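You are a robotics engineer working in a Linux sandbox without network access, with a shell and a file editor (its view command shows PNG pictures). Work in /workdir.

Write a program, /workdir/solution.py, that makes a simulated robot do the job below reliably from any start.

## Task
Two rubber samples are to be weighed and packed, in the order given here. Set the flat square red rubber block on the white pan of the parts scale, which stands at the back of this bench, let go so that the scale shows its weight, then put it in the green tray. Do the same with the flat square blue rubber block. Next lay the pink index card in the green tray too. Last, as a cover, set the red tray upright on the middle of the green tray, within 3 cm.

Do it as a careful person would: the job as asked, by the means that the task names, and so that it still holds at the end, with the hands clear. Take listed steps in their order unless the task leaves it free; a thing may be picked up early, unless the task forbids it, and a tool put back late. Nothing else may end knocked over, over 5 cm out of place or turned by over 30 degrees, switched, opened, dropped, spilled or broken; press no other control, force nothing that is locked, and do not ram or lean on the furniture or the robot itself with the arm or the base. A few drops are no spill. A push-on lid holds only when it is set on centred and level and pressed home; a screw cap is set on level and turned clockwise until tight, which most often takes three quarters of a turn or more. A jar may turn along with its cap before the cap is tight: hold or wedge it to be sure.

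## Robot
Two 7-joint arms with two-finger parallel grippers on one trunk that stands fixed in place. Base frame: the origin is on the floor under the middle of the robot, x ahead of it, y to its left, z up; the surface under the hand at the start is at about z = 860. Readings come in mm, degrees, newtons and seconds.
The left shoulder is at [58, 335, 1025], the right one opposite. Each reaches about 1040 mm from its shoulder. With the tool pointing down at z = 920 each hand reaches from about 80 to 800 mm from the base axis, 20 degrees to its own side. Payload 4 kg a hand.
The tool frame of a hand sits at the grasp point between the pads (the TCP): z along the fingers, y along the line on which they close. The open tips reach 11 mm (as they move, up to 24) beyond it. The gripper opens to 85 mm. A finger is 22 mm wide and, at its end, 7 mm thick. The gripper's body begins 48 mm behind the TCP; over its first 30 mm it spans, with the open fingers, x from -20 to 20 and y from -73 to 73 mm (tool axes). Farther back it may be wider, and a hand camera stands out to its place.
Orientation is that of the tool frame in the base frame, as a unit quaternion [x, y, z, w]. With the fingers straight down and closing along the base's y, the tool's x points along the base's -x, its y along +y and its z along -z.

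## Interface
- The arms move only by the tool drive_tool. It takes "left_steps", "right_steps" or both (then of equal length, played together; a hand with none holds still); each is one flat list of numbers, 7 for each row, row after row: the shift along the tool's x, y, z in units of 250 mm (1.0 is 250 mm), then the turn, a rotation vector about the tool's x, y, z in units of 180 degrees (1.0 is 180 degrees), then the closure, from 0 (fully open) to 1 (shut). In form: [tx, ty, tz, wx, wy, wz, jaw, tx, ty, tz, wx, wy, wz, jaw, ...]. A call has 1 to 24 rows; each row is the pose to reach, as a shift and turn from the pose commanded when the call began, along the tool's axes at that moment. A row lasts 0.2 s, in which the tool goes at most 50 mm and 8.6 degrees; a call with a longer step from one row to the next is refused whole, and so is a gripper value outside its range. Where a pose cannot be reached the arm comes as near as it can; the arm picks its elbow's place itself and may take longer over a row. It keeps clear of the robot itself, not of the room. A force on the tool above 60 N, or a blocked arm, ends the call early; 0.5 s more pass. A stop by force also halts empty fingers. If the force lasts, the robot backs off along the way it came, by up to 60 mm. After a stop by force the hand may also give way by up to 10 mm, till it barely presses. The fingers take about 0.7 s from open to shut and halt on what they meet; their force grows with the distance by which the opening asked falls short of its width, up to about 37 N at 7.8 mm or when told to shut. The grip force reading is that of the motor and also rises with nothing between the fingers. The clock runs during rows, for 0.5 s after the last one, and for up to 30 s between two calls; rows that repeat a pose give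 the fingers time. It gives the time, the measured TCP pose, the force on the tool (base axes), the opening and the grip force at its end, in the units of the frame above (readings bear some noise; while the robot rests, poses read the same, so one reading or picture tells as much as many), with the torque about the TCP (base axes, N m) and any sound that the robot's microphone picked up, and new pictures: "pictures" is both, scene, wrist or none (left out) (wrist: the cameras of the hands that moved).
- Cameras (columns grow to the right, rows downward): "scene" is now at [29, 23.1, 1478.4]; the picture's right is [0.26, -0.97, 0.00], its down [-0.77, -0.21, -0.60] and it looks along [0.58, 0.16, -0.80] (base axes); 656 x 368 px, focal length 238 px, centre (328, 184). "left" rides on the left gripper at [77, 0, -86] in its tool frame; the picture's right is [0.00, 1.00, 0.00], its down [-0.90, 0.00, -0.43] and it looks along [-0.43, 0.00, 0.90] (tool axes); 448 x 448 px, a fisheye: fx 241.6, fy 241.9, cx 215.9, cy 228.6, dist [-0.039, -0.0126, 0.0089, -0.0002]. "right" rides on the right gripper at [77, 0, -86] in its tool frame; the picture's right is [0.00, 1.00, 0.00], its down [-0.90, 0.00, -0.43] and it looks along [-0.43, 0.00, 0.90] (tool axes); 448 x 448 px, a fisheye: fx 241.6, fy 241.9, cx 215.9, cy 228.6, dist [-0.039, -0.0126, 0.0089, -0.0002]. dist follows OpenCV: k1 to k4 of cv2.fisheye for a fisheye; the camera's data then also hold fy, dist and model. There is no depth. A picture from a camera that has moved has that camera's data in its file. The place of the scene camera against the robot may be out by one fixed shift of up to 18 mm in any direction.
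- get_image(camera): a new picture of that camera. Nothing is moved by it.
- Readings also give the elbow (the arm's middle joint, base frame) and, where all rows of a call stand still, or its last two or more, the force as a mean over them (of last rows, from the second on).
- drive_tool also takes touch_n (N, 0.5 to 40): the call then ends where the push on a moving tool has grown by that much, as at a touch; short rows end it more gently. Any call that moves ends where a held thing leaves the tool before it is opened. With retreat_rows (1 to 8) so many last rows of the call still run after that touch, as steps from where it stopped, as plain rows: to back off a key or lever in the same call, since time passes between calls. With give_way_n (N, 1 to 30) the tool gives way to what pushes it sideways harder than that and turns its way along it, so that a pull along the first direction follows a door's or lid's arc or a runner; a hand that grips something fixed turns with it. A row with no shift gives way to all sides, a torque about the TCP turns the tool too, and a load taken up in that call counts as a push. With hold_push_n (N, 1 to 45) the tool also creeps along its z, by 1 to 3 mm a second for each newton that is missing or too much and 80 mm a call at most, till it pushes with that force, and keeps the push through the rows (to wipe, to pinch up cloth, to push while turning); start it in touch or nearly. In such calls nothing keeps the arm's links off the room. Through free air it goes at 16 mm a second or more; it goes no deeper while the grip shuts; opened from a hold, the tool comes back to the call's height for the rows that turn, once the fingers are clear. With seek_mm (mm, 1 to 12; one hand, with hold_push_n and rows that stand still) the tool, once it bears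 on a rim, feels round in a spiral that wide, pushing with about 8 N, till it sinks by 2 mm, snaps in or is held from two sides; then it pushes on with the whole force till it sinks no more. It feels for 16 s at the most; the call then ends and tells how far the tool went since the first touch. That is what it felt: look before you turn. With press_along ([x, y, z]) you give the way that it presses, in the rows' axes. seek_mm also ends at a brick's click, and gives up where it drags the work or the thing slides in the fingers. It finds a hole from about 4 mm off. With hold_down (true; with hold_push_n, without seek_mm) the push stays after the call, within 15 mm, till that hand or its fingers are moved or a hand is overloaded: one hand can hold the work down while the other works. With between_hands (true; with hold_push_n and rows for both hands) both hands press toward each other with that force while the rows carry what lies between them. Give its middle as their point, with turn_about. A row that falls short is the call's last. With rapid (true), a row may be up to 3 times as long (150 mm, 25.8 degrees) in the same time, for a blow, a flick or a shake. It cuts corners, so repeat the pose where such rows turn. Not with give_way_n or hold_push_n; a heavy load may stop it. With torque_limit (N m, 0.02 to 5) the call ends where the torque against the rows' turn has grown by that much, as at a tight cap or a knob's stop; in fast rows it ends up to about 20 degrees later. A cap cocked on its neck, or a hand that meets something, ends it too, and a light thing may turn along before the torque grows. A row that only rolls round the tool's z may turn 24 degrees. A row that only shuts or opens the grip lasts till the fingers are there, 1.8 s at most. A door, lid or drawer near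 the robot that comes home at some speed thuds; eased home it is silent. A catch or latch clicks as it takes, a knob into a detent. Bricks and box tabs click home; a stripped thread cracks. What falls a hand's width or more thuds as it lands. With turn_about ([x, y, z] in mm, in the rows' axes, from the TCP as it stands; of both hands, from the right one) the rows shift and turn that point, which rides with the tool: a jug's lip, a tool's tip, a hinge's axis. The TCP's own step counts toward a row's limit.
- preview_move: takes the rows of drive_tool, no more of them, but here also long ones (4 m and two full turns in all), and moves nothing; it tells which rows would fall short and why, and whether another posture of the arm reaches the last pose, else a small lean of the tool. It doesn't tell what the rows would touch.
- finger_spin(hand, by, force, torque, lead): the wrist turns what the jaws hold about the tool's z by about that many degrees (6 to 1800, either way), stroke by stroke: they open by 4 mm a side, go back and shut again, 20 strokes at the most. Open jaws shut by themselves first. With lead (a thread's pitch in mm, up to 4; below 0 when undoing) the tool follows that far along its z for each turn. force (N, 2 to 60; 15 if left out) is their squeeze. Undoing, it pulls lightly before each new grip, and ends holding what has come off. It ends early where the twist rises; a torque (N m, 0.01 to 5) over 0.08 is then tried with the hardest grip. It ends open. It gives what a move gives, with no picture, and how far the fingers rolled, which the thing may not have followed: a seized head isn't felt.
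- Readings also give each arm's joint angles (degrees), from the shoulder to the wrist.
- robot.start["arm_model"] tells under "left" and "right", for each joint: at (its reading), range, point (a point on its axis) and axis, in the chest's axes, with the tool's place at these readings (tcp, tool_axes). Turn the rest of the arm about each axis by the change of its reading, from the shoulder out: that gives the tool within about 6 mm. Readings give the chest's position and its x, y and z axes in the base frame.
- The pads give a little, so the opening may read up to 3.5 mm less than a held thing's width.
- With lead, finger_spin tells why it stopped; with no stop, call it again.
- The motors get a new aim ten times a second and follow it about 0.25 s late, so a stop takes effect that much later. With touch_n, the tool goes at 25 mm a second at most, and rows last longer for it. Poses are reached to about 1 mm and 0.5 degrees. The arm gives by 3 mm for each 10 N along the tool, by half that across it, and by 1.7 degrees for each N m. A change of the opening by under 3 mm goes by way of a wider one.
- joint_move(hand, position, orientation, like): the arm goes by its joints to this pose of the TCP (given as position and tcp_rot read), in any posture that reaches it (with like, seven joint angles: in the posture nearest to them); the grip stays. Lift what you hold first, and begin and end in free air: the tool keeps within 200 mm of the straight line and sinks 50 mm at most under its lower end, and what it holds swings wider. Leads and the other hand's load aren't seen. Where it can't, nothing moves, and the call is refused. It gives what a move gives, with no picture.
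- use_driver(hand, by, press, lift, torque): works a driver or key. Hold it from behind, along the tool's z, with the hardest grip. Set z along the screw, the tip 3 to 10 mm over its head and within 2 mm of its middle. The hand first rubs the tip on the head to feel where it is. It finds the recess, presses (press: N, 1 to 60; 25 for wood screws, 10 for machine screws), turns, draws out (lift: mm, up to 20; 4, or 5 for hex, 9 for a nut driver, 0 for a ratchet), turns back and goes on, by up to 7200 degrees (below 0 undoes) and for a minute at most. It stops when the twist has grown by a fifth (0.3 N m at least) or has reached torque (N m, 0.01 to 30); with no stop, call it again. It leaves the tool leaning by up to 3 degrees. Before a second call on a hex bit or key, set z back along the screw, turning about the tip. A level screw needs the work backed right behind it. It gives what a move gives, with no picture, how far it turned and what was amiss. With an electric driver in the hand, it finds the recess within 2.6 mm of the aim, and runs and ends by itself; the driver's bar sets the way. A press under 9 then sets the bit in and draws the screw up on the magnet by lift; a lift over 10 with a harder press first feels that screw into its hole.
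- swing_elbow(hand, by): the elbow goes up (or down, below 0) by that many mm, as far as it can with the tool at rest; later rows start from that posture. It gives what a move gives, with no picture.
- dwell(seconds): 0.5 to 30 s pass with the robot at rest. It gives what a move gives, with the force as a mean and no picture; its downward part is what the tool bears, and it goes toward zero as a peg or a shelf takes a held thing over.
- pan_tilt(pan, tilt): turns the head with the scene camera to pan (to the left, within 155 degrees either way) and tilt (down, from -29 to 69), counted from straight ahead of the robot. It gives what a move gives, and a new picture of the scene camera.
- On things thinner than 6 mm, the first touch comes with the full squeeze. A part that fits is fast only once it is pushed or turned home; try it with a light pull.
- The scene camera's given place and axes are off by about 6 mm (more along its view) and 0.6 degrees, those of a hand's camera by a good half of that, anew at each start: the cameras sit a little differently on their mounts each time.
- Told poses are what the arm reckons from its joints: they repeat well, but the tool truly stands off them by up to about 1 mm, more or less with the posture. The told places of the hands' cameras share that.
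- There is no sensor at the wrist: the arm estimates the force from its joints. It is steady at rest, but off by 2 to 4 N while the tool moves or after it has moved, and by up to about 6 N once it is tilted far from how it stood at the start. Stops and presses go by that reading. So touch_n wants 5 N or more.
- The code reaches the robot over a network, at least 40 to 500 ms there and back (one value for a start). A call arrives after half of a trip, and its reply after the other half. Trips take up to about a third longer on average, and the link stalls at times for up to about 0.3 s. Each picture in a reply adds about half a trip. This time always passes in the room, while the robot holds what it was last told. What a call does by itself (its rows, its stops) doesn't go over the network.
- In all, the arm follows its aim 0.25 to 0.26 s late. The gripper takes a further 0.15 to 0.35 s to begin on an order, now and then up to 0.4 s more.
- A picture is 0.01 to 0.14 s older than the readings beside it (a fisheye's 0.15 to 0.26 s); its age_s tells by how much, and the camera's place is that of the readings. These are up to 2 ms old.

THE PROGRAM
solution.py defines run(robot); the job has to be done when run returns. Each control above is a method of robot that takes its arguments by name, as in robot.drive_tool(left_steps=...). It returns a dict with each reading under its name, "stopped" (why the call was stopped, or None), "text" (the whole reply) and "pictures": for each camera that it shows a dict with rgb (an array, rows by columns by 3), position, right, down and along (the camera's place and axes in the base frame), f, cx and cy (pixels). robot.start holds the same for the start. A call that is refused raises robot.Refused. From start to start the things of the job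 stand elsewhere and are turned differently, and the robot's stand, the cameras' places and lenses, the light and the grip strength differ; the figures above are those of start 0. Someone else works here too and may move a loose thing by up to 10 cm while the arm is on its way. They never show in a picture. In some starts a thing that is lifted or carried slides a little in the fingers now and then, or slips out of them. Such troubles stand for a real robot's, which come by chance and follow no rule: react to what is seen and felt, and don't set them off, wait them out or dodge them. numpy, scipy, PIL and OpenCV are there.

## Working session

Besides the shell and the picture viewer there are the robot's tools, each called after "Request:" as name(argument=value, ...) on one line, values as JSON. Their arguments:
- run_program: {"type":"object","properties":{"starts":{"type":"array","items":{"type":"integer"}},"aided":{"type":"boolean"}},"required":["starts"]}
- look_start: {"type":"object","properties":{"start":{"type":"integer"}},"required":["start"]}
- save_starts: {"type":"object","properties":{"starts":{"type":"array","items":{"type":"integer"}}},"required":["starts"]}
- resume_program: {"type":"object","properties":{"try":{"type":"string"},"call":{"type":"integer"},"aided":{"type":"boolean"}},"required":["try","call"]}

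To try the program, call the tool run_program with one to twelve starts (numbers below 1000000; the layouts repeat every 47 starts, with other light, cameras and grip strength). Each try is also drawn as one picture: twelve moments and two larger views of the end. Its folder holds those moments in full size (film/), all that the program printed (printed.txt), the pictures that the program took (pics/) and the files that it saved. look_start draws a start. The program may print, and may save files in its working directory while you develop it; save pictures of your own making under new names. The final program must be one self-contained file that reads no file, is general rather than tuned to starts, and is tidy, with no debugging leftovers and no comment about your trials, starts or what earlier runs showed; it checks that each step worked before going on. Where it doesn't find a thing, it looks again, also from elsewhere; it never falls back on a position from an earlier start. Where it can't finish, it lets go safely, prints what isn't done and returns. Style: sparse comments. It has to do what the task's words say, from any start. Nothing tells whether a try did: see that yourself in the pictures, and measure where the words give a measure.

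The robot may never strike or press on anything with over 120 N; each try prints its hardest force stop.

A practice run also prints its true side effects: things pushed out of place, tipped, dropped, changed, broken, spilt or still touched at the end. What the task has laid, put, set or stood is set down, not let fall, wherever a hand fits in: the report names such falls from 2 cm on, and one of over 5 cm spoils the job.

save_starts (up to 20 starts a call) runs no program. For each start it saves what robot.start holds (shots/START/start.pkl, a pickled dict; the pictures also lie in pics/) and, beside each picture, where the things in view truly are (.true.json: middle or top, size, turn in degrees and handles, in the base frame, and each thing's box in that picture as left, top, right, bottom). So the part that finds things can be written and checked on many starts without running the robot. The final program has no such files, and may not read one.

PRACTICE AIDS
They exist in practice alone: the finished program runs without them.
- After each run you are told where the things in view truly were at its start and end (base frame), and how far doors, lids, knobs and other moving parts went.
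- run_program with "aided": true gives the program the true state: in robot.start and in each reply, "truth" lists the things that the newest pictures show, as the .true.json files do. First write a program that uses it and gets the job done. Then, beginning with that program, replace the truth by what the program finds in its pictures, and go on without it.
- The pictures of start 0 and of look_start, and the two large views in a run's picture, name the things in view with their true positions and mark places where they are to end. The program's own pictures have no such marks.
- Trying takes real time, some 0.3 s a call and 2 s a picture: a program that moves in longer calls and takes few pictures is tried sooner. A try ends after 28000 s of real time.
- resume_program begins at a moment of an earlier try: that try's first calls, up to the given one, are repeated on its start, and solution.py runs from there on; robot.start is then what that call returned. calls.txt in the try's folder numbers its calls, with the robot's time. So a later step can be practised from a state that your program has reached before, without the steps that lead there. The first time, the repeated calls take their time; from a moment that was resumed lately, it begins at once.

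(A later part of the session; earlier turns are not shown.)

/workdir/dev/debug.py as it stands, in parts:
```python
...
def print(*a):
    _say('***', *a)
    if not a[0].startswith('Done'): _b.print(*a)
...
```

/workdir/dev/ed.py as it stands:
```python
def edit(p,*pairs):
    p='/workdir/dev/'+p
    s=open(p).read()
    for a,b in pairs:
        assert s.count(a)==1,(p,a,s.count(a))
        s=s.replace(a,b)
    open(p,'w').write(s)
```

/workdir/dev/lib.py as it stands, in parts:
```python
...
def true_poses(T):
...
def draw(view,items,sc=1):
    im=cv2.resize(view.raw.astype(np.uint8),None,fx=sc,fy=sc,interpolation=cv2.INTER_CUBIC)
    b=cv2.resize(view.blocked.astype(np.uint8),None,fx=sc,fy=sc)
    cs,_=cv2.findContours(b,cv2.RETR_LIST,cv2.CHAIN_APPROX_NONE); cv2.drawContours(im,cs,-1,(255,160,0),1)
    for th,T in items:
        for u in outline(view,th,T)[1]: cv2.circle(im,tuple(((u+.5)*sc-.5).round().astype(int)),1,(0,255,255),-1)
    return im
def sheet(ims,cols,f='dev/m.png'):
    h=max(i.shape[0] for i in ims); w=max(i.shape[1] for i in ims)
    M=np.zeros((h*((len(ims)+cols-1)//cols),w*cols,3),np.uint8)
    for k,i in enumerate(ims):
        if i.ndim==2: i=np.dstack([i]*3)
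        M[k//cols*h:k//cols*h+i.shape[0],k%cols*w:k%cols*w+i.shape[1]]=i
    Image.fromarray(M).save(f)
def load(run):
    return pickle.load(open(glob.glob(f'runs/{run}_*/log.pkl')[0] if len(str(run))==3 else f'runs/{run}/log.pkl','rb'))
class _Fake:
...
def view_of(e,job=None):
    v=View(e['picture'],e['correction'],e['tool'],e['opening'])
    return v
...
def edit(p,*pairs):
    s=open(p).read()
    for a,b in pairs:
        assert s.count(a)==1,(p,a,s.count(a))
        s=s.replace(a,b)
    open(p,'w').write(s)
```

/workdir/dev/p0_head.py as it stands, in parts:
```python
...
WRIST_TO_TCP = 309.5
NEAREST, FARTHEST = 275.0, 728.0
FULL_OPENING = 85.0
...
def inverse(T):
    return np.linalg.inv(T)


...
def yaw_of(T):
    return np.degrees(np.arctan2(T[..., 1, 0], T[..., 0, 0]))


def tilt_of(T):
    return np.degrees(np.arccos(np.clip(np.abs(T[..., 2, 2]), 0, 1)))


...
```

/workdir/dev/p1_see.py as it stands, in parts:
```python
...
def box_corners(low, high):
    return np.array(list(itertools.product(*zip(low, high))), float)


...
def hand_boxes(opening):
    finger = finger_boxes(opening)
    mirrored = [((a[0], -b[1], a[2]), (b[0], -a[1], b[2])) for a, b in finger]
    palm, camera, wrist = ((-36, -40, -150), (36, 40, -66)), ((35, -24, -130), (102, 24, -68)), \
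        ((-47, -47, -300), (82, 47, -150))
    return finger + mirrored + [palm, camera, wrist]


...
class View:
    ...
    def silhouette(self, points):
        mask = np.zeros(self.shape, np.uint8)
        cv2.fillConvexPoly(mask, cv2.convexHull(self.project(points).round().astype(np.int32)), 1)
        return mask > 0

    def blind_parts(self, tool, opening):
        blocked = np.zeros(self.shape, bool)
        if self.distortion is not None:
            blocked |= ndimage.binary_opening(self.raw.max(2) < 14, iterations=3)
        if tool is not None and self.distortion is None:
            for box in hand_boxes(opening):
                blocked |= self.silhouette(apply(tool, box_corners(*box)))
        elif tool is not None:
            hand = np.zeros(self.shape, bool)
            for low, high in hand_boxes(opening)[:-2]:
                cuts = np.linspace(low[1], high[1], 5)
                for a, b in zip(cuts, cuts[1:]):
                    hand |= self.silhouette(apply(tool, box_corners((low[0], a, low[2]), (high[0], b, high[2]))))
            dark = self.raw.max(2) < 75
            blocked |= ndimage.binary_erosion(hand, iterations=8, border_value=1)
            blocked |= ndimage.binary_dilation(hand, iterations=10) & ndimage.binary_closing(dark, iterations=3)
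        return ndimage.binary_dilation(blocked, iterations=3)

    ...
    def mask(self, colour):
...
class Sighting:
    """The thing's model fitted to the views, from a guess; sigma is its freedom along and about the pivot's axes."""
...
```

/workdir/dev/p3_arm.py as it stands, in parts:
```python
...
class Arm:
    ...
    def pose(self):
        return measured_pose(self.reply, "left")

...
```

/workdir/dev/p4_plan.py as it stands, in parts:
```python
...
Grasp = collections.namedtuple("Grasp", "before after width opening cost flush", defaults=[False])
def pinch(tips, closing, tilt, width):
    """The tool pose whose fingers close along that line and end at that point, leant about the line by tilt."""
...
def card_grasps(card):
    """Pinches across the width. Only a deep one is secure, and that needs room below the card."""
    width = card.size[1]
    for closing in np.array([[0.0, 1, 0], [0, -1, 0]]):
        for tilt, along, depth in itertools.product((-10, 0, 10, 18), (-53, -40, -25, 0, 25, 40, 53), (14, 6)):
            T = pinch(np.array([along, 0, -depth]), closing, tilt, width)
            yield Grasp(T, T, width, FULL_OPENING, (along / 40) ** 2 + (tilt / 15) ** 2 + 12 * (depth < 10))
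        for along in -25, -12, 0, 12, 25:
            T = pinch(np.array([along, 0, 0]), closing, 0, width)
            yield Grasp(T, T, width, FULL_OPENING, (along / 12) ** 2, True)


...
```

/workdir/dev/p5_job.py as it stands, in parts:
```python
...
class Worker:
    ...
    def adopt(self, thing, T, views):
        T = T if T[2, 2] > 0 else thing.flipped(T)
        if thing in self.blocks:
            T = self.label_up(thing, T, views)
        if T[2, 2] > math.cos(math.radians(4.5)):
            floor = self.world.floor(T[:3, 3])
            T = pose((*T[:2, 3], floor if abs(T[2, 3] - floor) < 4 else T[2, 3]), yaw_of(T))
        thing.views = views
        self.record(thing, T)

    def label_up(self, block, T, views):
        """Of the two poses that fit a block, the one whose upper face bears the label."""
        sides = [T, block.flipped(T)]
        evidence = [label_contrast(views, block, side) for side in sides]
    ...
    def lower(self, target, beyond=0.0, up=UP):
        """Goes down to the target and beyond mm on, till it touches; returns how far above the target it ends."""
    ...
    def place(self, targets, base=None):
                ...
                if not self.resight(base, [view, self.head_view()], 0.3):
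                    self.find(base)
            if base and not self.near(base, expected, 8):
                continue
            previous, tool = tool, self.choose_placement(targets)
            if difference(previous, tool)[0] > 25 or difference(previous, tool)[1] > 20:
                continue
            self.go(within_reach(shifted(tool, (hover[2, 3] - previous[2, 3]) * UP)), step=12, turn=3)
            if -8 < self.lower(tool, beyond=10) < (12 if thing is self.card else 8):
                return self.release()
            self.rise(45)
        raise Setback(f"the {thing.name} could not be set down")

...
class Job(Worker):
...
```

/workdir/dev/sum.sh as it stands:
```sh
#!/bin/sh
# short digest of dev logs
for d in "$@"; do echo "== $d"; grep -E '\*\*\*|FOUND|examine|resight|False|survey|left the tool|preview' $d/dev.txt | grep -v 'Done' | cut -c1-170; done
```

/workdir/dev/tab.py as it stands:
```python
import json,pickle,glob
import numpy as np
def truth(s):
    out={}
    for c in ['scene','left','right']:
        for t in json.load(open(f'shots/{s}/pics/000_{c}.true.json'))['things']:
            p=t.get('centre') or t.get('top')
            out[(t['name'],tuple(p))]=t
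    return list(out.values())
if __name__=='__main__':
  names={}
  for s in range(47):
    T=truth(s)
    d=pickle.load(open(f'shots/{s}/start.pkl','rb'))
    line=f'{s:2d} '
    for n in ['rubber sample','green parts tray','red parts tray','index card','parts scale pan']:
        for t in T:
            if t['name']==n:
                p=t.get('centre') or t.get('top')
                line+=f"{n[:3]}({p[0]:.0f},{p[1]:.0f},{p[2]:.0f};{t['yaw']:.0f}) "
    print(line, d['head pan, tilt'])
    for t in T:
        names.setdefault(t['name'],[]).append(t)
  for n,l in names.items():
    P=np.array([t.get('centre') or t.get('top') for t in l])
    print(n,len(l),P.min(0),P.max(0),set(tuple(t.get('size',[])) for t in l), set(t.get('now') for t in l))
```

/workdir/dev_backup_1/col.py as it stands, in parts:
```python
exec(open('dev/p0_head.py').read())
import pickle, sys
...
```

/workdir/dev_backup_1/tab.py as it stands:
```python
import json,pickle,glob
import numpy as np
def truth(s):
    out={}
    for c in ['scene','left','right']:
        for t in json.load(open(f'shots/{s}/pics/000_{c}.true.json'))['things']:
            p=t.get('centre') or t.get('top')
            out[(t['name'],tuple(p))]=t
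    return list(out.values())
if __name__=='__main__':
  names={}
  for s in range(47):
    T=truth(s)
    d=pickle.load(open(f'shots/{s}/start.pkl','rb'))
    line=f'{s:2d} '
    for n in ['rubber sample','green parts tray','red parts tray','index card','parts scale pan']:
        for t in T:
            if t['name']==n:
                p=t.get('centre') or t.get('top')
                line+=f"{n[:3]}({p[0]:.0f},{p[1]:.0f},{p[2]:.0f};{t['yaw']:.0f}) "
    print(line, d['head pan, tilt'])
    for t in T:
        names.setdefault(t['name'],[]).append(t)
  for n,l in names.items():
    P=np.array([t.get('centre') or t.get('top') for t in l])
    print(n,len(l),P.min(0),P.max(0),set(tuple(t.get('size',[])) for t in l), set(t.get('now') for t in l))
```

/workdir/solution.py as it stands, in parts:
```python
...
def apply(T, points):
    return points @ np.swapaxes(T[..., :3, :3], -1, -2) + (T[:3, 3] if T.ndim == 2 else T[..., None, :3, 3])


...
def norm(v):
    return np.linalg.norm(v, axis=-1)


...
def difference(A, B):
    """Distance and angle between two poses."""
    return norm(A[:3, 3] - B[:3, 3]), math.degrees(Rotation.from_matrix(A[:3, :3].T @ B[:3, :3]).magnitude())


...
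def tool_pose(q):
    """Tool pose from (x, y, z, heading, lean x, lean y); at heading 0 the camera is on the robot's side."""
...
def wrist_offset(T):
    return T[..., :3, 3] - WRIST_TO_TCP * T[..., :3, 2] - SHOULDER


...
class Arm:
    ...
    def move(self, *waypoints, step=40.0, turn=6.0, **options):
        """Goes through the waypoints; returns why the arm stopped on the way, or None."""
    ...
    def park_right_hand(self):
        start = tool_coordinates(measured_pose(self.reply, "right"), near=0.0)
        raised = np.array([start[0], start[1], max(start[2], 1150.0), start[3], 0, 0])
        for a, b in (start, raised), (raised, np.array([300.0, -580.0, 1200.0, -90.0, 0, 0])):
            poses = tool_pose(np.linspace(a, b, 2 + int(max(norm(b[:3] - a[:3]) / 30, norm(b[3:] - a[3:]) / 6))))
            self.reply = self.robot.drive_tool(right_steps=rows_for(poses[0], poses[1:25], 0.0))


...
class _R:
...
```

```bash
cd /workdir && dev/sum.sh runs/014_start3 runs/014_start19 runs/014_start36; grep -A300 "Done: put the blue" runs/014_start35/dev.txt | cut -c1-180 | sed 's/stopped in row.*commanded pose now l[a-z]*//' | head -60; grep -A12 "Done: put the blue" runs/014_start36/dev.txt | cut -c1-250
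```

```text
== runs/014_start3
  36.4 #21 survey cpu 3.7 [ 5.18 -0.81 -2.04  0.05 -0.55 -0.12] [-12.7   5.5   0.1  -0.1   0.9   0. ] pan (486.1,-259.7,898.0 y-0.7 t0.0) edge 317.0
 367.7 #247    stop stopped in row 8 (left hand): the held thing left the tool; the commanded pose is now the measured one [523.0, 74.5, 945.3] [-0.1, -0.1, 2.1] 0.0 []
 371.8 #248 *** Setback: the red tray slipped out of the fingers.
 378.9 #252 FOUND red tray (424.3,-23.8,860.0 y68.3 t0.0) up 1.00 err [ 1.3 -0.8  0.5] yaw 0.3 truetilt 0
== runs/014_start19
  63.1 #39 survey cpu 4.5 [-0.26 -0.9   3.63 -0.32  0.46 -0.13] [-7.3 -5.1 -0.4 -0.3 -0.1  0.2] pan (488.4,-257.3,898.0 y-0.1 t0.0) edge 319.0
 111.8 #69    stop stopped in row 12 (left hand): the held thing left the tool; the commanded pose is now the measured one [488.3, -214.5, 942.9] [-1.8, 1.6, 0.7] 0.0 []
 116.5 #70 *** Setback: the red block slipped out of the fingers.
 163.5 #100 examine red block [ 539. -130.] score 0.71 (538.2,-126.3,859.8 y-27.2 t8.4)
 163.5 #100 FOUND red block (538.2,-126.3,859.8 y-27.2 t8.4) up 0.99 err [ 2.2  2.1 -0.3] yaw 0.8 truetilt 0
 532.2 #328 preview left hand would fall short: row 23, 24 (row 23: joint 6, 7 at its end (1 is at the shoulder); short by 3.0 mm and 23.0 degrees; another posture of the
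 532.2 #329 preview left hand would fall short: row 23, 24 (row 23: joint 6, 7 at its end (1 is at the shoulder); short by 3.0 mm and 25.0 degrees; another posture of the
 532.2 #330 preview left hand would fall short: row 23, 24 (row 23: joint 6, 7 at its end (1 is at the shoulder); short by 2.0 mm and 21.0 degrees; another posture of the
== runs/014_start36
  32.0 #15 survey cpu 3.9 [ 1.42  5.33  1.73  0.17 -0.08  0.17] [-24.7  -4.8   1.5   0.5   0.1   0.5] pan (486.2,-257.4,898.0 y-0.4 t0.0) edge 319.0
 220.8 #114 *** Setback: no grasp on the index card is in reach.
 228.3 #117 FOUND index card (256.3,261.7,860.0 y36.6 t0.0) up 1.00 err [-0.7  1.7  0. ] yaw -0.4 truetilt 0
 228.3 #117 *** Setback: no grasp on the index card is in reach.
 232.7 #120 FOUND index card (256.6,261.8,860.0 y36.5 t0.0) up 1.00 err [-0.4  1.8  0. ] yaw -0.5 truetilt 0
 229.3 #114 *** Done: put the blue block in the green tray
 229.3 #114    ranked 0 []
 229.3 #114    ranked 5 [np.float64(2.7), np.float64(3.6), np.float64(3.7)]
 229.3 #115 grasp index card (432.7,131.7,874.6 y11.0 t0.0) open 85.0 detour flush cost 0.0 cpu 0.2
 237.1 #118 track index card True (431.8,131.5,860.0 y11.1 t0.0) err [-0.2 -0.5  0. ] yaw 0.1 truetilt 0
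 240.7 #120 track index card True (431.4,131.0,860.0 y11.2 t0.0) err [-0.6 -1.   0. ] yaw 0.2 truetilt 0
 246.8 #123 lower ends -4.4 [0.8, 1.4, 3.8] [22.5, 28.0, -7.9, 106.0, 5.3, 46.3, -44.4]
 248.9 #125 placement (430.0,285.7,874.5 y89.8 t0.2) thing (430.0,285.0,860.0 y90.0 t0.0) cpu 0.1
 248.9 #125 route [432. 131. 874. 191.] [431. 208. 889.] [430. 286. 882. 270.] top 889 cpu 0.1
 265.2 #132 track index card True (430.8,284.3,860.0 y89.6 t0.0) err [ 0.8 -0.7  0. ] yaw -0.4 truetilt 0
 265.2 #132    ranked 8 [np.float64(10.1), np.float64(42.9), np.float64(45.2)]
 265.2 #133 grasp index card (431.1,338.3,862.2 y89.6 t10.0) open 85.0   cost 2.2 cpu 0.1
 270.8 #136 track index card True (430.9,283.3,860.0 y89.6 t0.0) err [ 0.9 -1.7  0. ] yaw -0.4 truetilt 0
 274.5 #138 track index card True (430.9,282.1,860.0 y89.8 t0.0) err [ 0.9 -2.9  0. ] yaw -0.2 truetilt 0
 280.6 #141 lower ends 0.3 [1.9, -0.9, -2.7] [1.9, 24.5, 14.4, 116.0, -22.2, 44.5, -62.1]
 285.6 #144 hold index card (431.1,281.5,890.8 y89.7 t0.9) err [ 1.1 -3.4  0.8] yaw 0.7 truetilt 0 open 75.9
 285.6 #145 placement (705.2,150.1,885.3 y-33.1 t7.5) thing (659.3,179.5,881.8 y-33.6 t1.5) cpu 0.0
 285.6 #145 route [430. 336. 892. 270.] [511. 147. 915.] [705. 150. 915. 147.] top 921 cpu 0.2
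 296.9 #148 hold index card (655.0,180.4,904.4 y-33.0 t3.7) err [-7.1  2.4 -1.6] yaw 1.0 truetilt 8 open 75.6
 296.9 #148 track green tray True (656.6,181.0,860.0 y146.3 t0.0) err [-1.4 -0.   0.5] yaw 0.3 truetilt 0
 296.9 #149 placement (705.9,149.7,893.8 y-33.9 t7.0) thing (656.6,181.0,883.4 y-33.7 t2.7) cpu 0.0
 304.3 #152 lower ends -8.6 [1.3, 1.2, 1.2] [15.8, 68.8, -8.1, 18.9, 10.6, 99.4, 15.6]
 306.3 #154 placement (705.9,149.7,893.8 y-33.9 t7.0) thing (656.6,181.0,883.4 y-33.7 t2.7) cpu 0.0
 306.3 #154 route [706. 149. 929. 146.] [706. 150. 929.] [706. 150. 924. 146.] top 929 cpu 0.1
 309.8 #156 hold index card (656.9,181.3,911.4 y-34.0 t4.3) err [-7.2  2.3 -6.6] yaw 0.0 truetilt 3 open 75.6
 309.8 #156 track green tray True (655.4,180.9,860.0 y146.5 t0.0) err [-1.6 -0.1  0.5] yaw 0.5 truetilt 0
 309.8 #157 placement (704.8,149.9,894.0 y-33.2 t7.3) thing (655.4,180.9,882.9 y-33.5 t2.3) cpu 0.0
 317.5 #160 lower ends -9.3 [2.7, 0.0, 0.3] [15.9, 69.3, -7.8, 17.9, 10.3, 100.2, 15.3]
 319.6 #162 placement (704.8,149.9,894.0 y-33.2 t7.3) thing (655.4,180.9,882.9 y-33.5 t2.3) cpu 0.0
 319.6 #162 route [705. 150. 929. 147.] [705. 150. 929.] [705. 150. 924. 147.] top 929 cpu 0.1
 322.9 #164 hold index card (656.7,180.1,912.6 y-33.7 t4.0) err [-6.3  2.1 -6.4] yaw 0.3 truetilt 3 open 75.6
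 322.9 #164 track green tray True (655.3,180.8,860.0 y146.6 t0.0) err [-1.7 -0.2  0.5] yaw 0.6 truetilt 0
 322.9 #165 placement (704.2,150.2,892.6 y-33.0 t7.4) thing (655.3,180.8,882.6 y-33.4 t2.1) cpu 0.0
 330.5 #168 lower ends -8.3 [3.4, -1.0, -0.9] [15.9, 69.0, -7.6, 18.6, 10.1, 99.7, 15.4]
 332.5 #170 placement (704.2,150.2,892.6 y-33.0 t7.4) thing (655.3,180.8,882.6 y-33.4 t2.1) cpu 0.0
 332.5 #170 route [704. 150. 927. 147.] [704. 150. 927.] [704. 150. 923. 147.] top 927 cpu 0.1
 335.9 #172 hold index card (653.1,181.0,909.0 y-33.3 t4.0) err [-8.  3. -9.] yaw -0.3 truetilt 3 open 75.6
 335.9 #172 track green tray True (655.3,181.0,860.0 y146.5 t0.0) err [-0.7  0.   0.5] yaw 0.5 truetilt 0
 335.9 #173 placement (704.5,150.4,895.6 y-33.0 t7.3) thing (653.7,182.1,883.0 y-33.5 t2.4) cpu 0.0
 343.6 #176 lower ends -9.7 [-0.2, 0.0, -1.4] [15.8, 68.3, -7.3, 19.9, 9.9, 98.6, 15.3]
 345.6 #178 placement (704.5,150.4,895.6 y-33.0 t7.3) thing (653.7,182.1,883.0 y-33.5 t2.4) cpu 0.0
 345.6 #178 route [704. 150. 931. 147.] [705. 150. 931.] [705. 150. 926. 147.] top 931 cpu 0.1
 349.2 #180 hold index card (654.3,182.1,911.2 y-33.7 t4.2) err [-7.7  3.1 -8.8] yaw 0.3 truetilt 3 open 75.6
 349.2 #180 track green tray True (655.2,181.0,860.0 y146.5 t0.0) err [-0.8 -0.   0.5] yaw 0.5 truetilt 0
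 349.2 #181 placement (704.0,150.5,895.0 y-33.1 t7.4) thing (653.5,182.1,882.8 y-33.5 t2.3) cpu 0.0
 356.9 #184 lower ends -9.9 [3.7, 0.7, -2.0] [16.0, 68.5, -6.9, 19.6, 9.7, 99.0, 15.0]
 358.9 #185 *** Setback: the index card could not be set down.
 358.9 #185 route [704. 151. 930. 147.] [518. 181. 923.] [431. 335. 893. 270.] top 932 cpu 0.2
 372.1 #189 lower ends -2.0 [4.1, 1.4, -0.8] [-1.6, 24.1, 10.3, 115.0, -20.0, 45.4, -64.1]
 387.1 #196 FOUND index card (432.8,284.2,860.0 y89.5 t0.0) up 1.00 err [-0.2  0.2  0. ] yaw 0.5 truetilt 0
 387.1 #196    ranked 8 [np.float64(10.6), np.float64(42.9), np.float64(45.2)]
 387.1 #197 grasp index card (433.2,338.2,862.2 y89.5 t10.0) open 85.0   cost 2.2 cpu 0.2
 397.0 #201 track index card True (433.5,282.8,860.0 y89.5 t0.0) err [ 0.5 -1.2  0. ] yaw 0.5 truetilt 0
 400.7 #203 track index card True (433.5,281.4,860.0 y89.8 t0.0) err [ 0.5 -2.6  0. ] yaw 0.8 truetilt 0
 406.6 #206 lower ends -0.1 [2.4, -0.8, -2.2] [-1.6, 24.6, 10.6, 115.7, -21.2, 43.9, -62.5]
 411.4 #209 hold index card (433.9,281.1,890.6 y89.3 t0.7) err [ 0.9 -2.9  0.6] yaw 0.3 truetilt 0 open 75.9
 411.4 #210 placement (701.4,151.2,887.0 y-32.9 t8.1) thing (655.2,181.0,883.5 y-33.5 t2.8) cpu 0.0
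 411.4 #210 route [434. 336. 892. 270.] [510. 149. 916.] [701. 151. 917. 147.] top 923 cpu 0.2
 422.6 #213 hold index card (650.8,183.9,904.2 y-33.1 t5.8) err [-7.3  3.9 -7.8] yaw 0.9 truetilt 4 open 75.9
 422.6 #213 track green tray True (655.4,180.8,860.0 y146.4 t0.0) err [-0.6 -0.2  0.5] yaw 0.4 truetilt 0
 220.8 #114 *** Done: put the blue block in the green tray
 220.8 #114    ranked 0 []
 220.8 #114    ranked 0 []
 220.8 #114 *** Setback: no grasp on the index card is in reach.
 228.3 #117 FOUND index card (256.3,261.7,860.0 y36.6 t0.0) up 1.00 err [-0.7  1.7  0. ] yaw -0.4 truetilt 0
 228.3 #117    ranked 0 []
 228.3 #117    ranked 0 []
 228.3 #117 *** Setback: no grasp on the index card is in reach.
 232.7 #120 FOUND index card (256.6,261.8,860.0 y36.5 t0.0) up 1.00 err [-0.4  1.8  0. ] yaw -0.5 truetilt 0
 232.7 #120    ranked 0 []
 232.7 #120    ranked 2 [np.float64(11.0), np.float64(13.7)]
 232.7 #121 grasp index card (276.6,276.7,874.6 y36.5 t0.0) open 85.0 detour flush cost 4.3 cpu 0.1
 240.0 #124 track index card True (257.2,260.6,860.0 y36.5 t0.0) err [0.2 0.6 0. ] yaw -0.5 truetilt 0
```

```bash
cd /workdir && python3 - <<'E'
exec(open('dev/lib.py').read())
log=load('014_start35'); j=Job(_Fake())
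ims=[]
for k,x in enumerate(log):
    if x['n'] not in(144,148,156): continue
    v=view_of(x); th=j.card; tool=x['tool']; print(v.white)
    for sigma, spans in ((6, 1, 6, 0.7, 4, 1), (10, 5, 2)), ((15, 3, 12, 8, 20, 8), (25, 15, 8, 4, 2)):
        f=Sighting([v], th, tool @ x['grip'], sigma, spans, tool); print(f.support,f.coverage,f.spread,tilt_of(f.pose),f.pose[:3,3], (inverse(tool)@f.pose)[:3,3])
        ims.append(draw(v,[(th,f.pose)],1))
    ims.append(v.mask('pink')*255)
sheet(ims,3)
E
```

```text
[213.  205.5 206. ]
1.0 0.425 [1.   0.43 1.13 0.51 1.54 0.39] 0.9276502391988897 [431.1  281.55 890.81] [-53.55   0.61  10.51]
0.6102941176470589 0.51875 [1.04 0.72 1.28 0.46 0.6  0.4 ] 16.88330950370352 [422.73 281.81 870.03] [-49.8   -7.74  30.96]
[177. 176. 170.]
0.9782608695652174 0.28125 [2.17 0.9  2.84 0.62 3.95 0.52] 3.7016116956548255 [654.98 180.41 904.44] [-56.69   1.88  17.33]
0.4772727272727273 0.39375 [1.88 1.63 2.38 1.43 1.22 1.59] 28.591638533640584 [668.56 177.63 884.09] [-41.76  -2.83  36.33]
[177. 176. 171.]
0.7377049180327869 0.28125 [1.96 0.89 2.77 0.63 3.96 0.51] 4.257730439649274 [656.85 181.27 911.37] [-56.42   1.47  18.24]
0.6931818181818182 0.38125 [1.08 1.69 1.56 3.47 4.92 2.43] 12.425881953170725 [656.44 192.08 895.8 ] [-61.29  -6.87  34.55]
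```

View /workdir/dev/m.png

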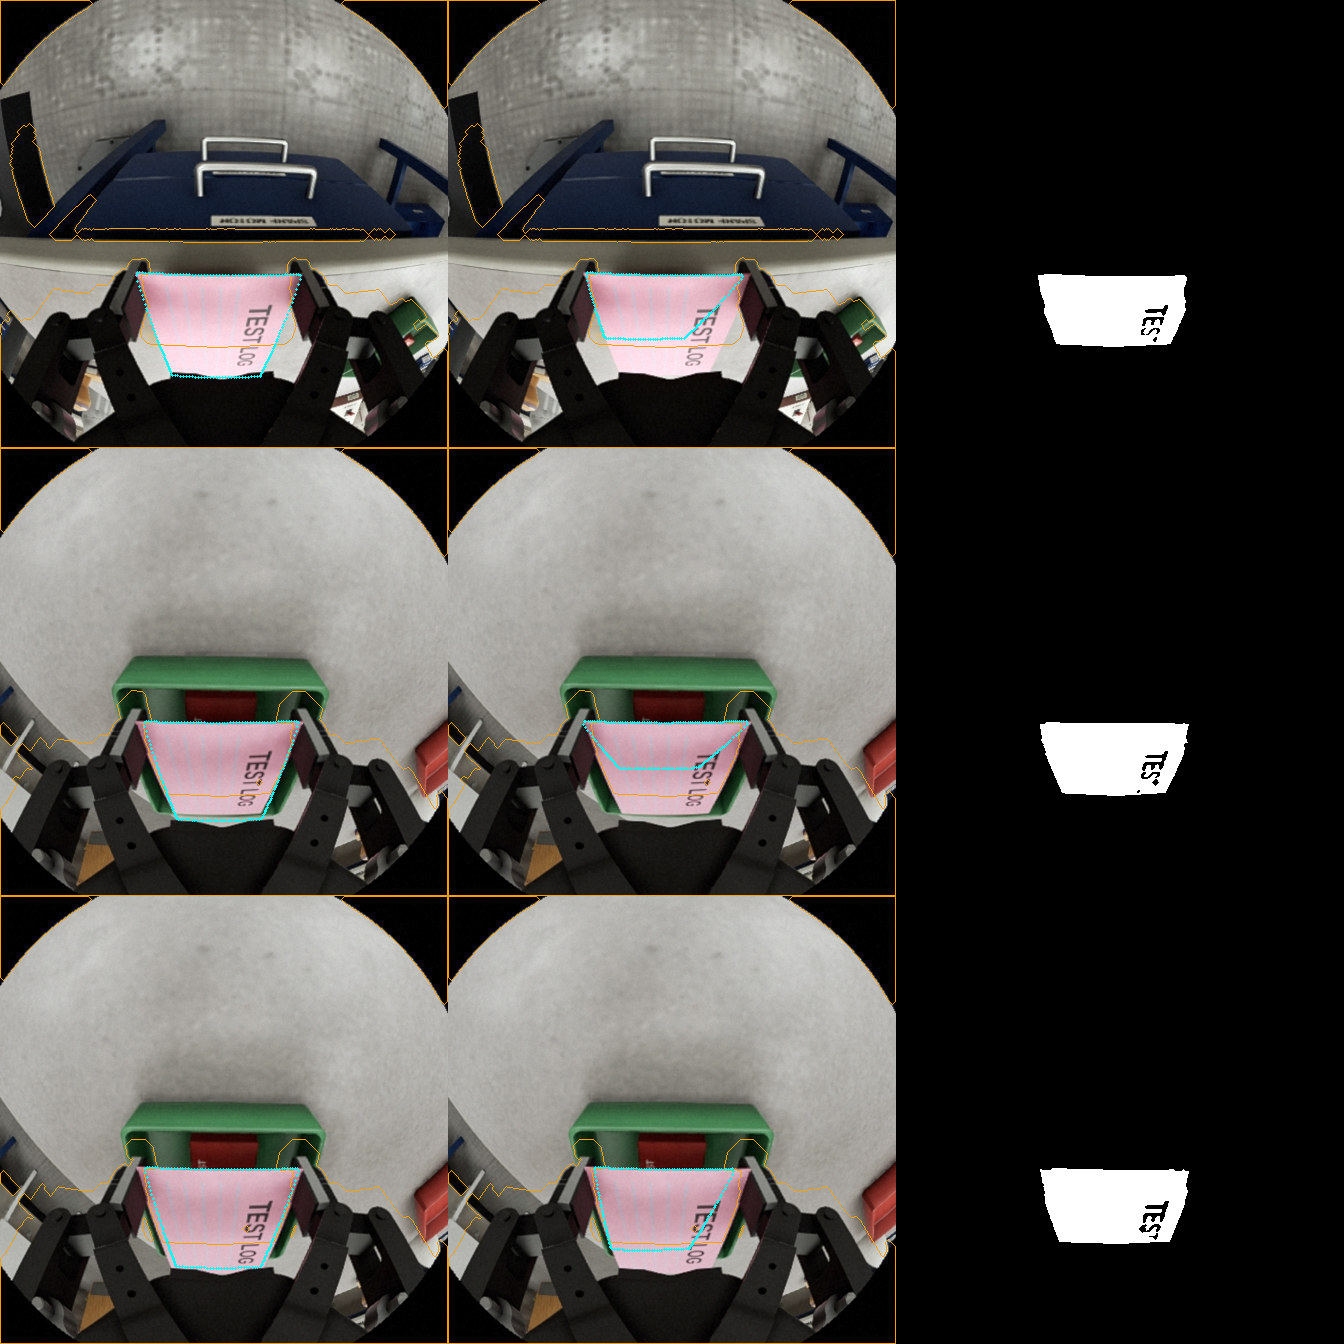

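```bash
cd /workdir && python3 - <<'E'
exec(open('dev/ed.py').read())
edit('p1_see.py',
('''            hand = np.zeros(self.shape, bool)
            for low, high in hand_boxes(opening)[:-2]:
                cuts = np.linspace(low[1], high[1], 5)
                for a, b in zip(cuts, cuts[1:]):
                    hand |= self.silhouette(apply(tool, box_corners((low[0], a, low[2]), (high[0], b, high[2]))))
            dark = self.raw.max(2) < 75
            blocked |= ndimage.binary_erosion(hand, iterations=8, border_value=1)
            blocked |= ndimage.binary_dilation(hand, iterations=10) & ndimage.binary_closing(dark, iterations=3)
''','''            hand, window = np.zeros((2, *self.shape), bool)
            for low, high in hand_boxes(opening)[:-2]:
                cuts = np.linspace(low[1], high[1], 5)
                for a, b in zip(cuts, cuts[1:]):
                    part = hand if a * b or high[2] < -62 or opening < 60 else window
                    part |= self.silhouette(apply(tool, box_corners((low[0], a, low[2]), (high[0], b, high[2]))))
            smooth = cv2.GaussianBlur(self.raw, (0, 0), 1)
            black = (self.raw.max(2) < 75) & (smooth[..., 1] < 1.15 * smooth[..., ::2].max(2) + 4)
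            black = ndimage.binary_closing(ndimage.binary_opening(black), iterations=3)
            blocked |= ndimage.binary_erosion(hand, iterations=8, border_value=1)
            blocked |= ndimage.binary_dilation(hand | window, iterations=10) & black
'''))
edit('p5_job.py',('''if -8 < self.lower(tool, beyond=10) <''','''if -22 < self.lower(tool, beyond=25) <'''))
E
python3 - <<'E'
exec(open('dev/lib.py').read())
j=Job(_Fake()); ims=[]
for r,ns in ('014_start35',(144,148,156)),('014_start19',None):
  log=load(r)
  for k,x in enumerate(log):
    if (ns and x['n'] not in ns) or (not ns and k not in (5,60,len(log)-45)): continue
    v=view_of(x); th=j.card; tool=x['tool']; items=[]
    if x['held']=='index card':
        f=Sighting([v], th, tool @ x['grip'], (6, 1, 6, 0.7, 4, 1), (10, 5, 2), tool); print(f.support,f.coverage,f.spread,tilt_of(f.pose),f.pose[:3,3], (inverse(tool)@f.pose)[:3,3]); items=[(th,f.pose)]
    ims.append(draw(v,items,1))
sheet(ims,3)
E
cat > dev/exp_near.py <<'E'


def run(robot):
    _J[0] = job = Job(_R(robot))
    arm = job.arm
    arm.park_right_hand()
    for x, y in (300, 280), (257, 260), (230, 260), (200, 260), (200, 300), (180, 200), (160, 260):
        out = []
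        for roll in -120, -60, 0, 60, 120:
            h = math.degrees(math.atan2(y - 335, x - 60)) + 180 + roll
            arm.move(np.array([380, 200, 1000, h, 0, 0.]))
            goal = np.array([x, y, 885, h, 0, 0.])
            st = arm.move(goal + (0, 0, 60, 0, 0, 0), goal)
            d = difference(arm.pose, tool_pose(goal))
            out.append('%d: %.0f/%.0f %s' % (roll, *d, (st or '')[:40]))
        _b.print(x, y, '%.0f' % norm(wrist_offset(tool_pose(goal))), out, arm.reply['left_joint angles'])
E
./build.sh dev && cat dev/exp_near.py >> solution.py; python3 - <<'E'
exec(open('/workdir/dev/lib.py').read())
for s in range(47):
    T=truth(s); P=true_poses(T)
    if min(P['blueb'][0,3],P['index card'][0,3])>385: print(s,P['blueb'][:2,3],P['index card'][:2,3],P['parts scale pan'][:2,3],[t['centre'] for t in T if 'stamp' in t['name']])
E
```

```text
1.0 0.625 [0.49 0.33 0.59 0.35 0.44 0.21] 0.41558785371911666 [431.04 282.52 890.58] [-52.55   0.54  10.57]
1.0 0.775 [0.38 0.39 0.48 0.3  0.17 0.23] 8.43987738950512 [662.53 177.27 907.48] [-49.02   0.29  13.5 ]
1.0 0.55625 [0.6  0.42 0.87 0.38 0.66 0.24] 3.8612524178365133 [663.   178.37 919.65] [-50.48   0.25   9.4 ]
0 [400. 292.] [554. 255.] [ 535. -255.] [[290.0, 100.0, 899.0]]
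4 [398.  79.] [421. 259.] [ 485. -255.] [[240.0, 100.0, 899.0]]
17 [448. 152.] [410. 251.] [ 485. -255.] [[240.0, 100.0, 899.0]]
22 [443. 289.] [477. 146.] [ 485. -255.] [[240.0, 100.0, 899.0]]
28 [394. 110.] [415. 277.] [ 485. -255.] [[240.0, 100.0, 899.0]]
```

View /workdir/dev/m.png

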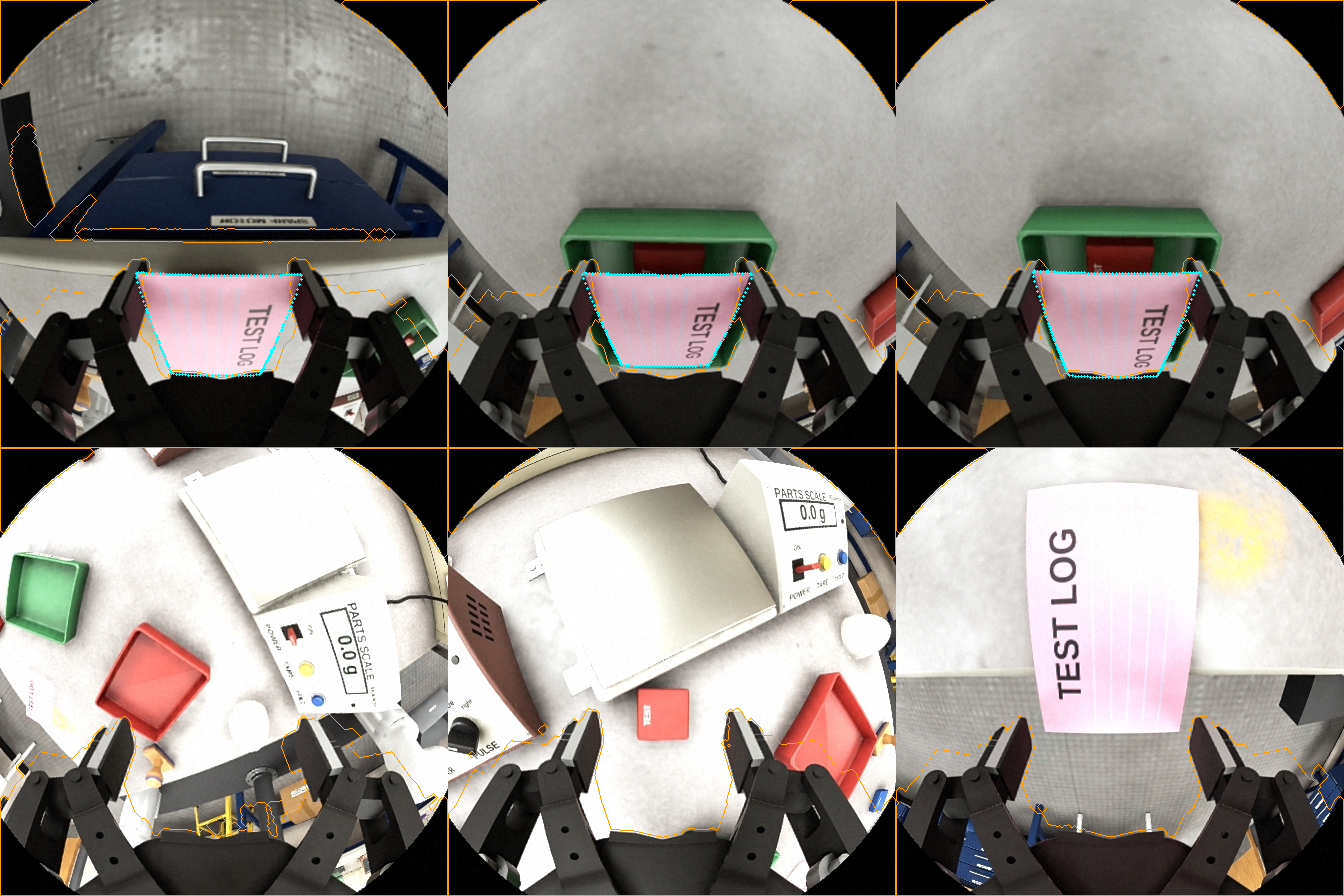

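Request:
run_program(starts=[0], aided=true)

```text
start 0: the program ran to its end; ended at 252 s after 83 calls; force stops 0; side effects: none; picture: runs/015_start0/film.png
truly, at the start (base frame, mm): rubber sample middle [976.0, 216.0, 868.0], turned 55.0 degrees; parts scale pan top [535.0, -255.0, 898.0], turned 180.0 degrees; green parts tray middle [649.0, 95.0, 877.0], turned 3.0 degrees; rubber sample middle [400.0, 292.0, 868.0], turned 9.0 degrees; index card middle [554.0, 255.0, 861.0], turned -8.0 degrees; red parts tray middle [493.0, -74.0, 877.0], turned -88.0 degrees; parts scale power switch middle [408.0, -188.0, 927.0], turned to 44.0 degrees (shut 0.0, open 44.0); parts scale tare button middle [355.0, -189.0, 917.0], slid to -0.0 (shut 0.0, open 3.0); parts scale hold button middle [302.0, -189.0, 917.0], slid to -0.0 (shut 0.0, open 3.0); parts scale load cell middle [535.0, -255.0, 895.0], slid to 0.0 (shut -1.0, open 4.0); rubber stamp middle [290.0, 100.0, 899.0], turned 180.0 degrees; nose cone middle [290.0, 0.0, 897.0], turned 177.0 degrees; parts scale cord middle [345.0, -414.0, 874.0]; servo tester pulse dial middle [743.0, -186.0, 921.0], turned to 0.0 degrees (shut 0.0, open 100.0); parts scale plug middle [335.0, -496.0, 960.0], turned 180.0 degrees; servo tester middle [820.0, -230.0, 920.0], turned 180.0 degrees
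truly, at the end (base frame, mm): rubber sample middle [976.0, 216.0, 868.0], turned 55.0 degrees; parts scale pan top [535.0, -255.0, 898.0], turned 180.0 degrees; green parts tray middle [649.0, 95.0, 877.0], turned 3.0 degrees; rubber sample middle [400.0, 292.0, 868.0], turned 9.0 degrees; index card middle [554.0, 255.0, 861.0], turned -8.0 degrees; red parts tray middle [493.0, -74.0, 877.0], turned -88.0 degrees; rubber stamp middle [290.0, 100.0, 899.0], turned 180.0 degrees; parts scale plug middle [335.0, -496.0, 960.0], turned 180.0 degrees; nose cone middle [290.0, 0.0, 897.0], turned 177.0 degrees; parts scale cord middle [345.0, -414.0, 874.0]
truly, parts that move: parts scale power switch turns from 0 (shut) to 44 (open) degrees: 44 at the start, 44 to 44 on the way, 44 at the end; parts scale tare button slides from 0 (shut) to 3 (open) mm: -0 at the start, -0 to -0 on the way, -0 at the end; parts scale hold button slides from 0 (shut) to 3 (open) mm: -0 at the start, -0 to -0 on the way, -0 at the end; parts scale load cell slides from -1 (shut) to 4 (open) mm: 0 at the start, 0 to 0 on the way, 0 at the end; servo tester pulse dial turns from 0 (shut) to 100 (open) degrees: 0 at the start, 0 to 0 on the way, 0 at the end
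300 280 299 ['-120: 1/0 ', '-60: 1/0 ', '0: 1/0 ', '60: 1/0 ', '120: 1/0 '] [10.6, 7.1, -0.9, 135.1, 0.2, 37.8, -118.5]
257 260 270 ['-120: 0/0 ', '-60: 1/0 ', '0: 1/0 ', '60: 2/0 ', '120: 1/0 '] [5.3, 3.2, -14.7, 139.9, 1.2, 37.1, -120.2]
230 260 252 ['-120: 1/0 ', '-60: 1/0 ', '0: 1/0 ', '60: 1/0 ', '120: 0/0 '] [-1.3, -0.1, -22.7, 143.1, -0.2, 37.1, -117.2]
200 260 232 ['-120: 8/0 ', '-60: 7/0 ', '0: 7/0 ', '60: 7/0 ', '120: 5/0 '] [-61.2, -19.2, -65.5, 145.0, -24.3, 45.9, -77.4]
200 300 223 ['-120: 18/0 out of reach', '-60: 19/0 out of reach', '0: 18/0 out of reach', '60: 18/0 out of reach', '120: 19/0 out of reach'] [-85.8, -35.4, -54.4, 144.9, -32.4, 62.1, -52.1]
180 200 248 ['-120: 1/0 ', '-60: 1/0 ', '0: 1/0 ', '60: 1/0 ', '120: 1/0 '] [-61.6, -38.0, -67.6, 143.5, -41.1, 60.4, -49.4]
160 260 211 ['-120: 35/0 out of reach', '-60: 36/0 out of reach', '0: 36/0 out of reach', '60: 36/0 out of reach', '120: 36/0 out of reach'] [-105.7, 18.9, -146.1, 145.0, 13.2, 52.0, -133.1]
```

```bash
cd /workdir && python3 - <<'E'
exec(open('dev/ed.py').read())
edit('p0_head.py',('NEAREST, FARTHEST = 275.0','NEAREST, FARTHEST = 250.0'))
edit('p4_plan.py',
('''        for along in -25, -12, 0, 12, 25:
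            T = pinch(np.array([along, 0, 0]), closing, 0, width)
            yield Grasp(T, T, width, FULL_OPENING, (along / 12) ** 2, True)
''','''        for tilt, along in itertools.product((-12, -6, 0, 6, 12), (-40, -25, -12, 0, 12, 25, 40)):
            T = pinch(np.array([along, 0, 0]), closing, tilt, width)
            yield Grasp(T, T, width, FULL_OPENING, (along / 12) ** 2 + 2.5 * abs(tilt), True)
'''))
edit('p5_job.py',
('''        if T[2, 2] > math.cos(math.radians(4.5)):
            floor = self.world.floor(T[:3, 3])
            T = pose((*T[:2, 3], floor if abs(T[2, 3] - floor) < 4 else T[2, 3]), yaw_of(T))
''','''        floor = self.world.floor(T[:3, 3])
        if T[2, 2] > 0 and tilt_of(T) < 15:
            flat = Sighting(views, thing, pose((*T[:2, 3], floor), yaw_of(T)), spans=(6, 3, 2))
            if flat.support > 0.9 and flat.coverage > 0.6:
                T = flat.pose
            elif tilt_of(T) < 4.5:
                T = pose((*T[:2, 3], floor if abs(T[2, 3] - floor) < 4 else T[2, 3]), yaw_of(T))
'''))
E
./build.sh dev
```

```text
(no output)
```

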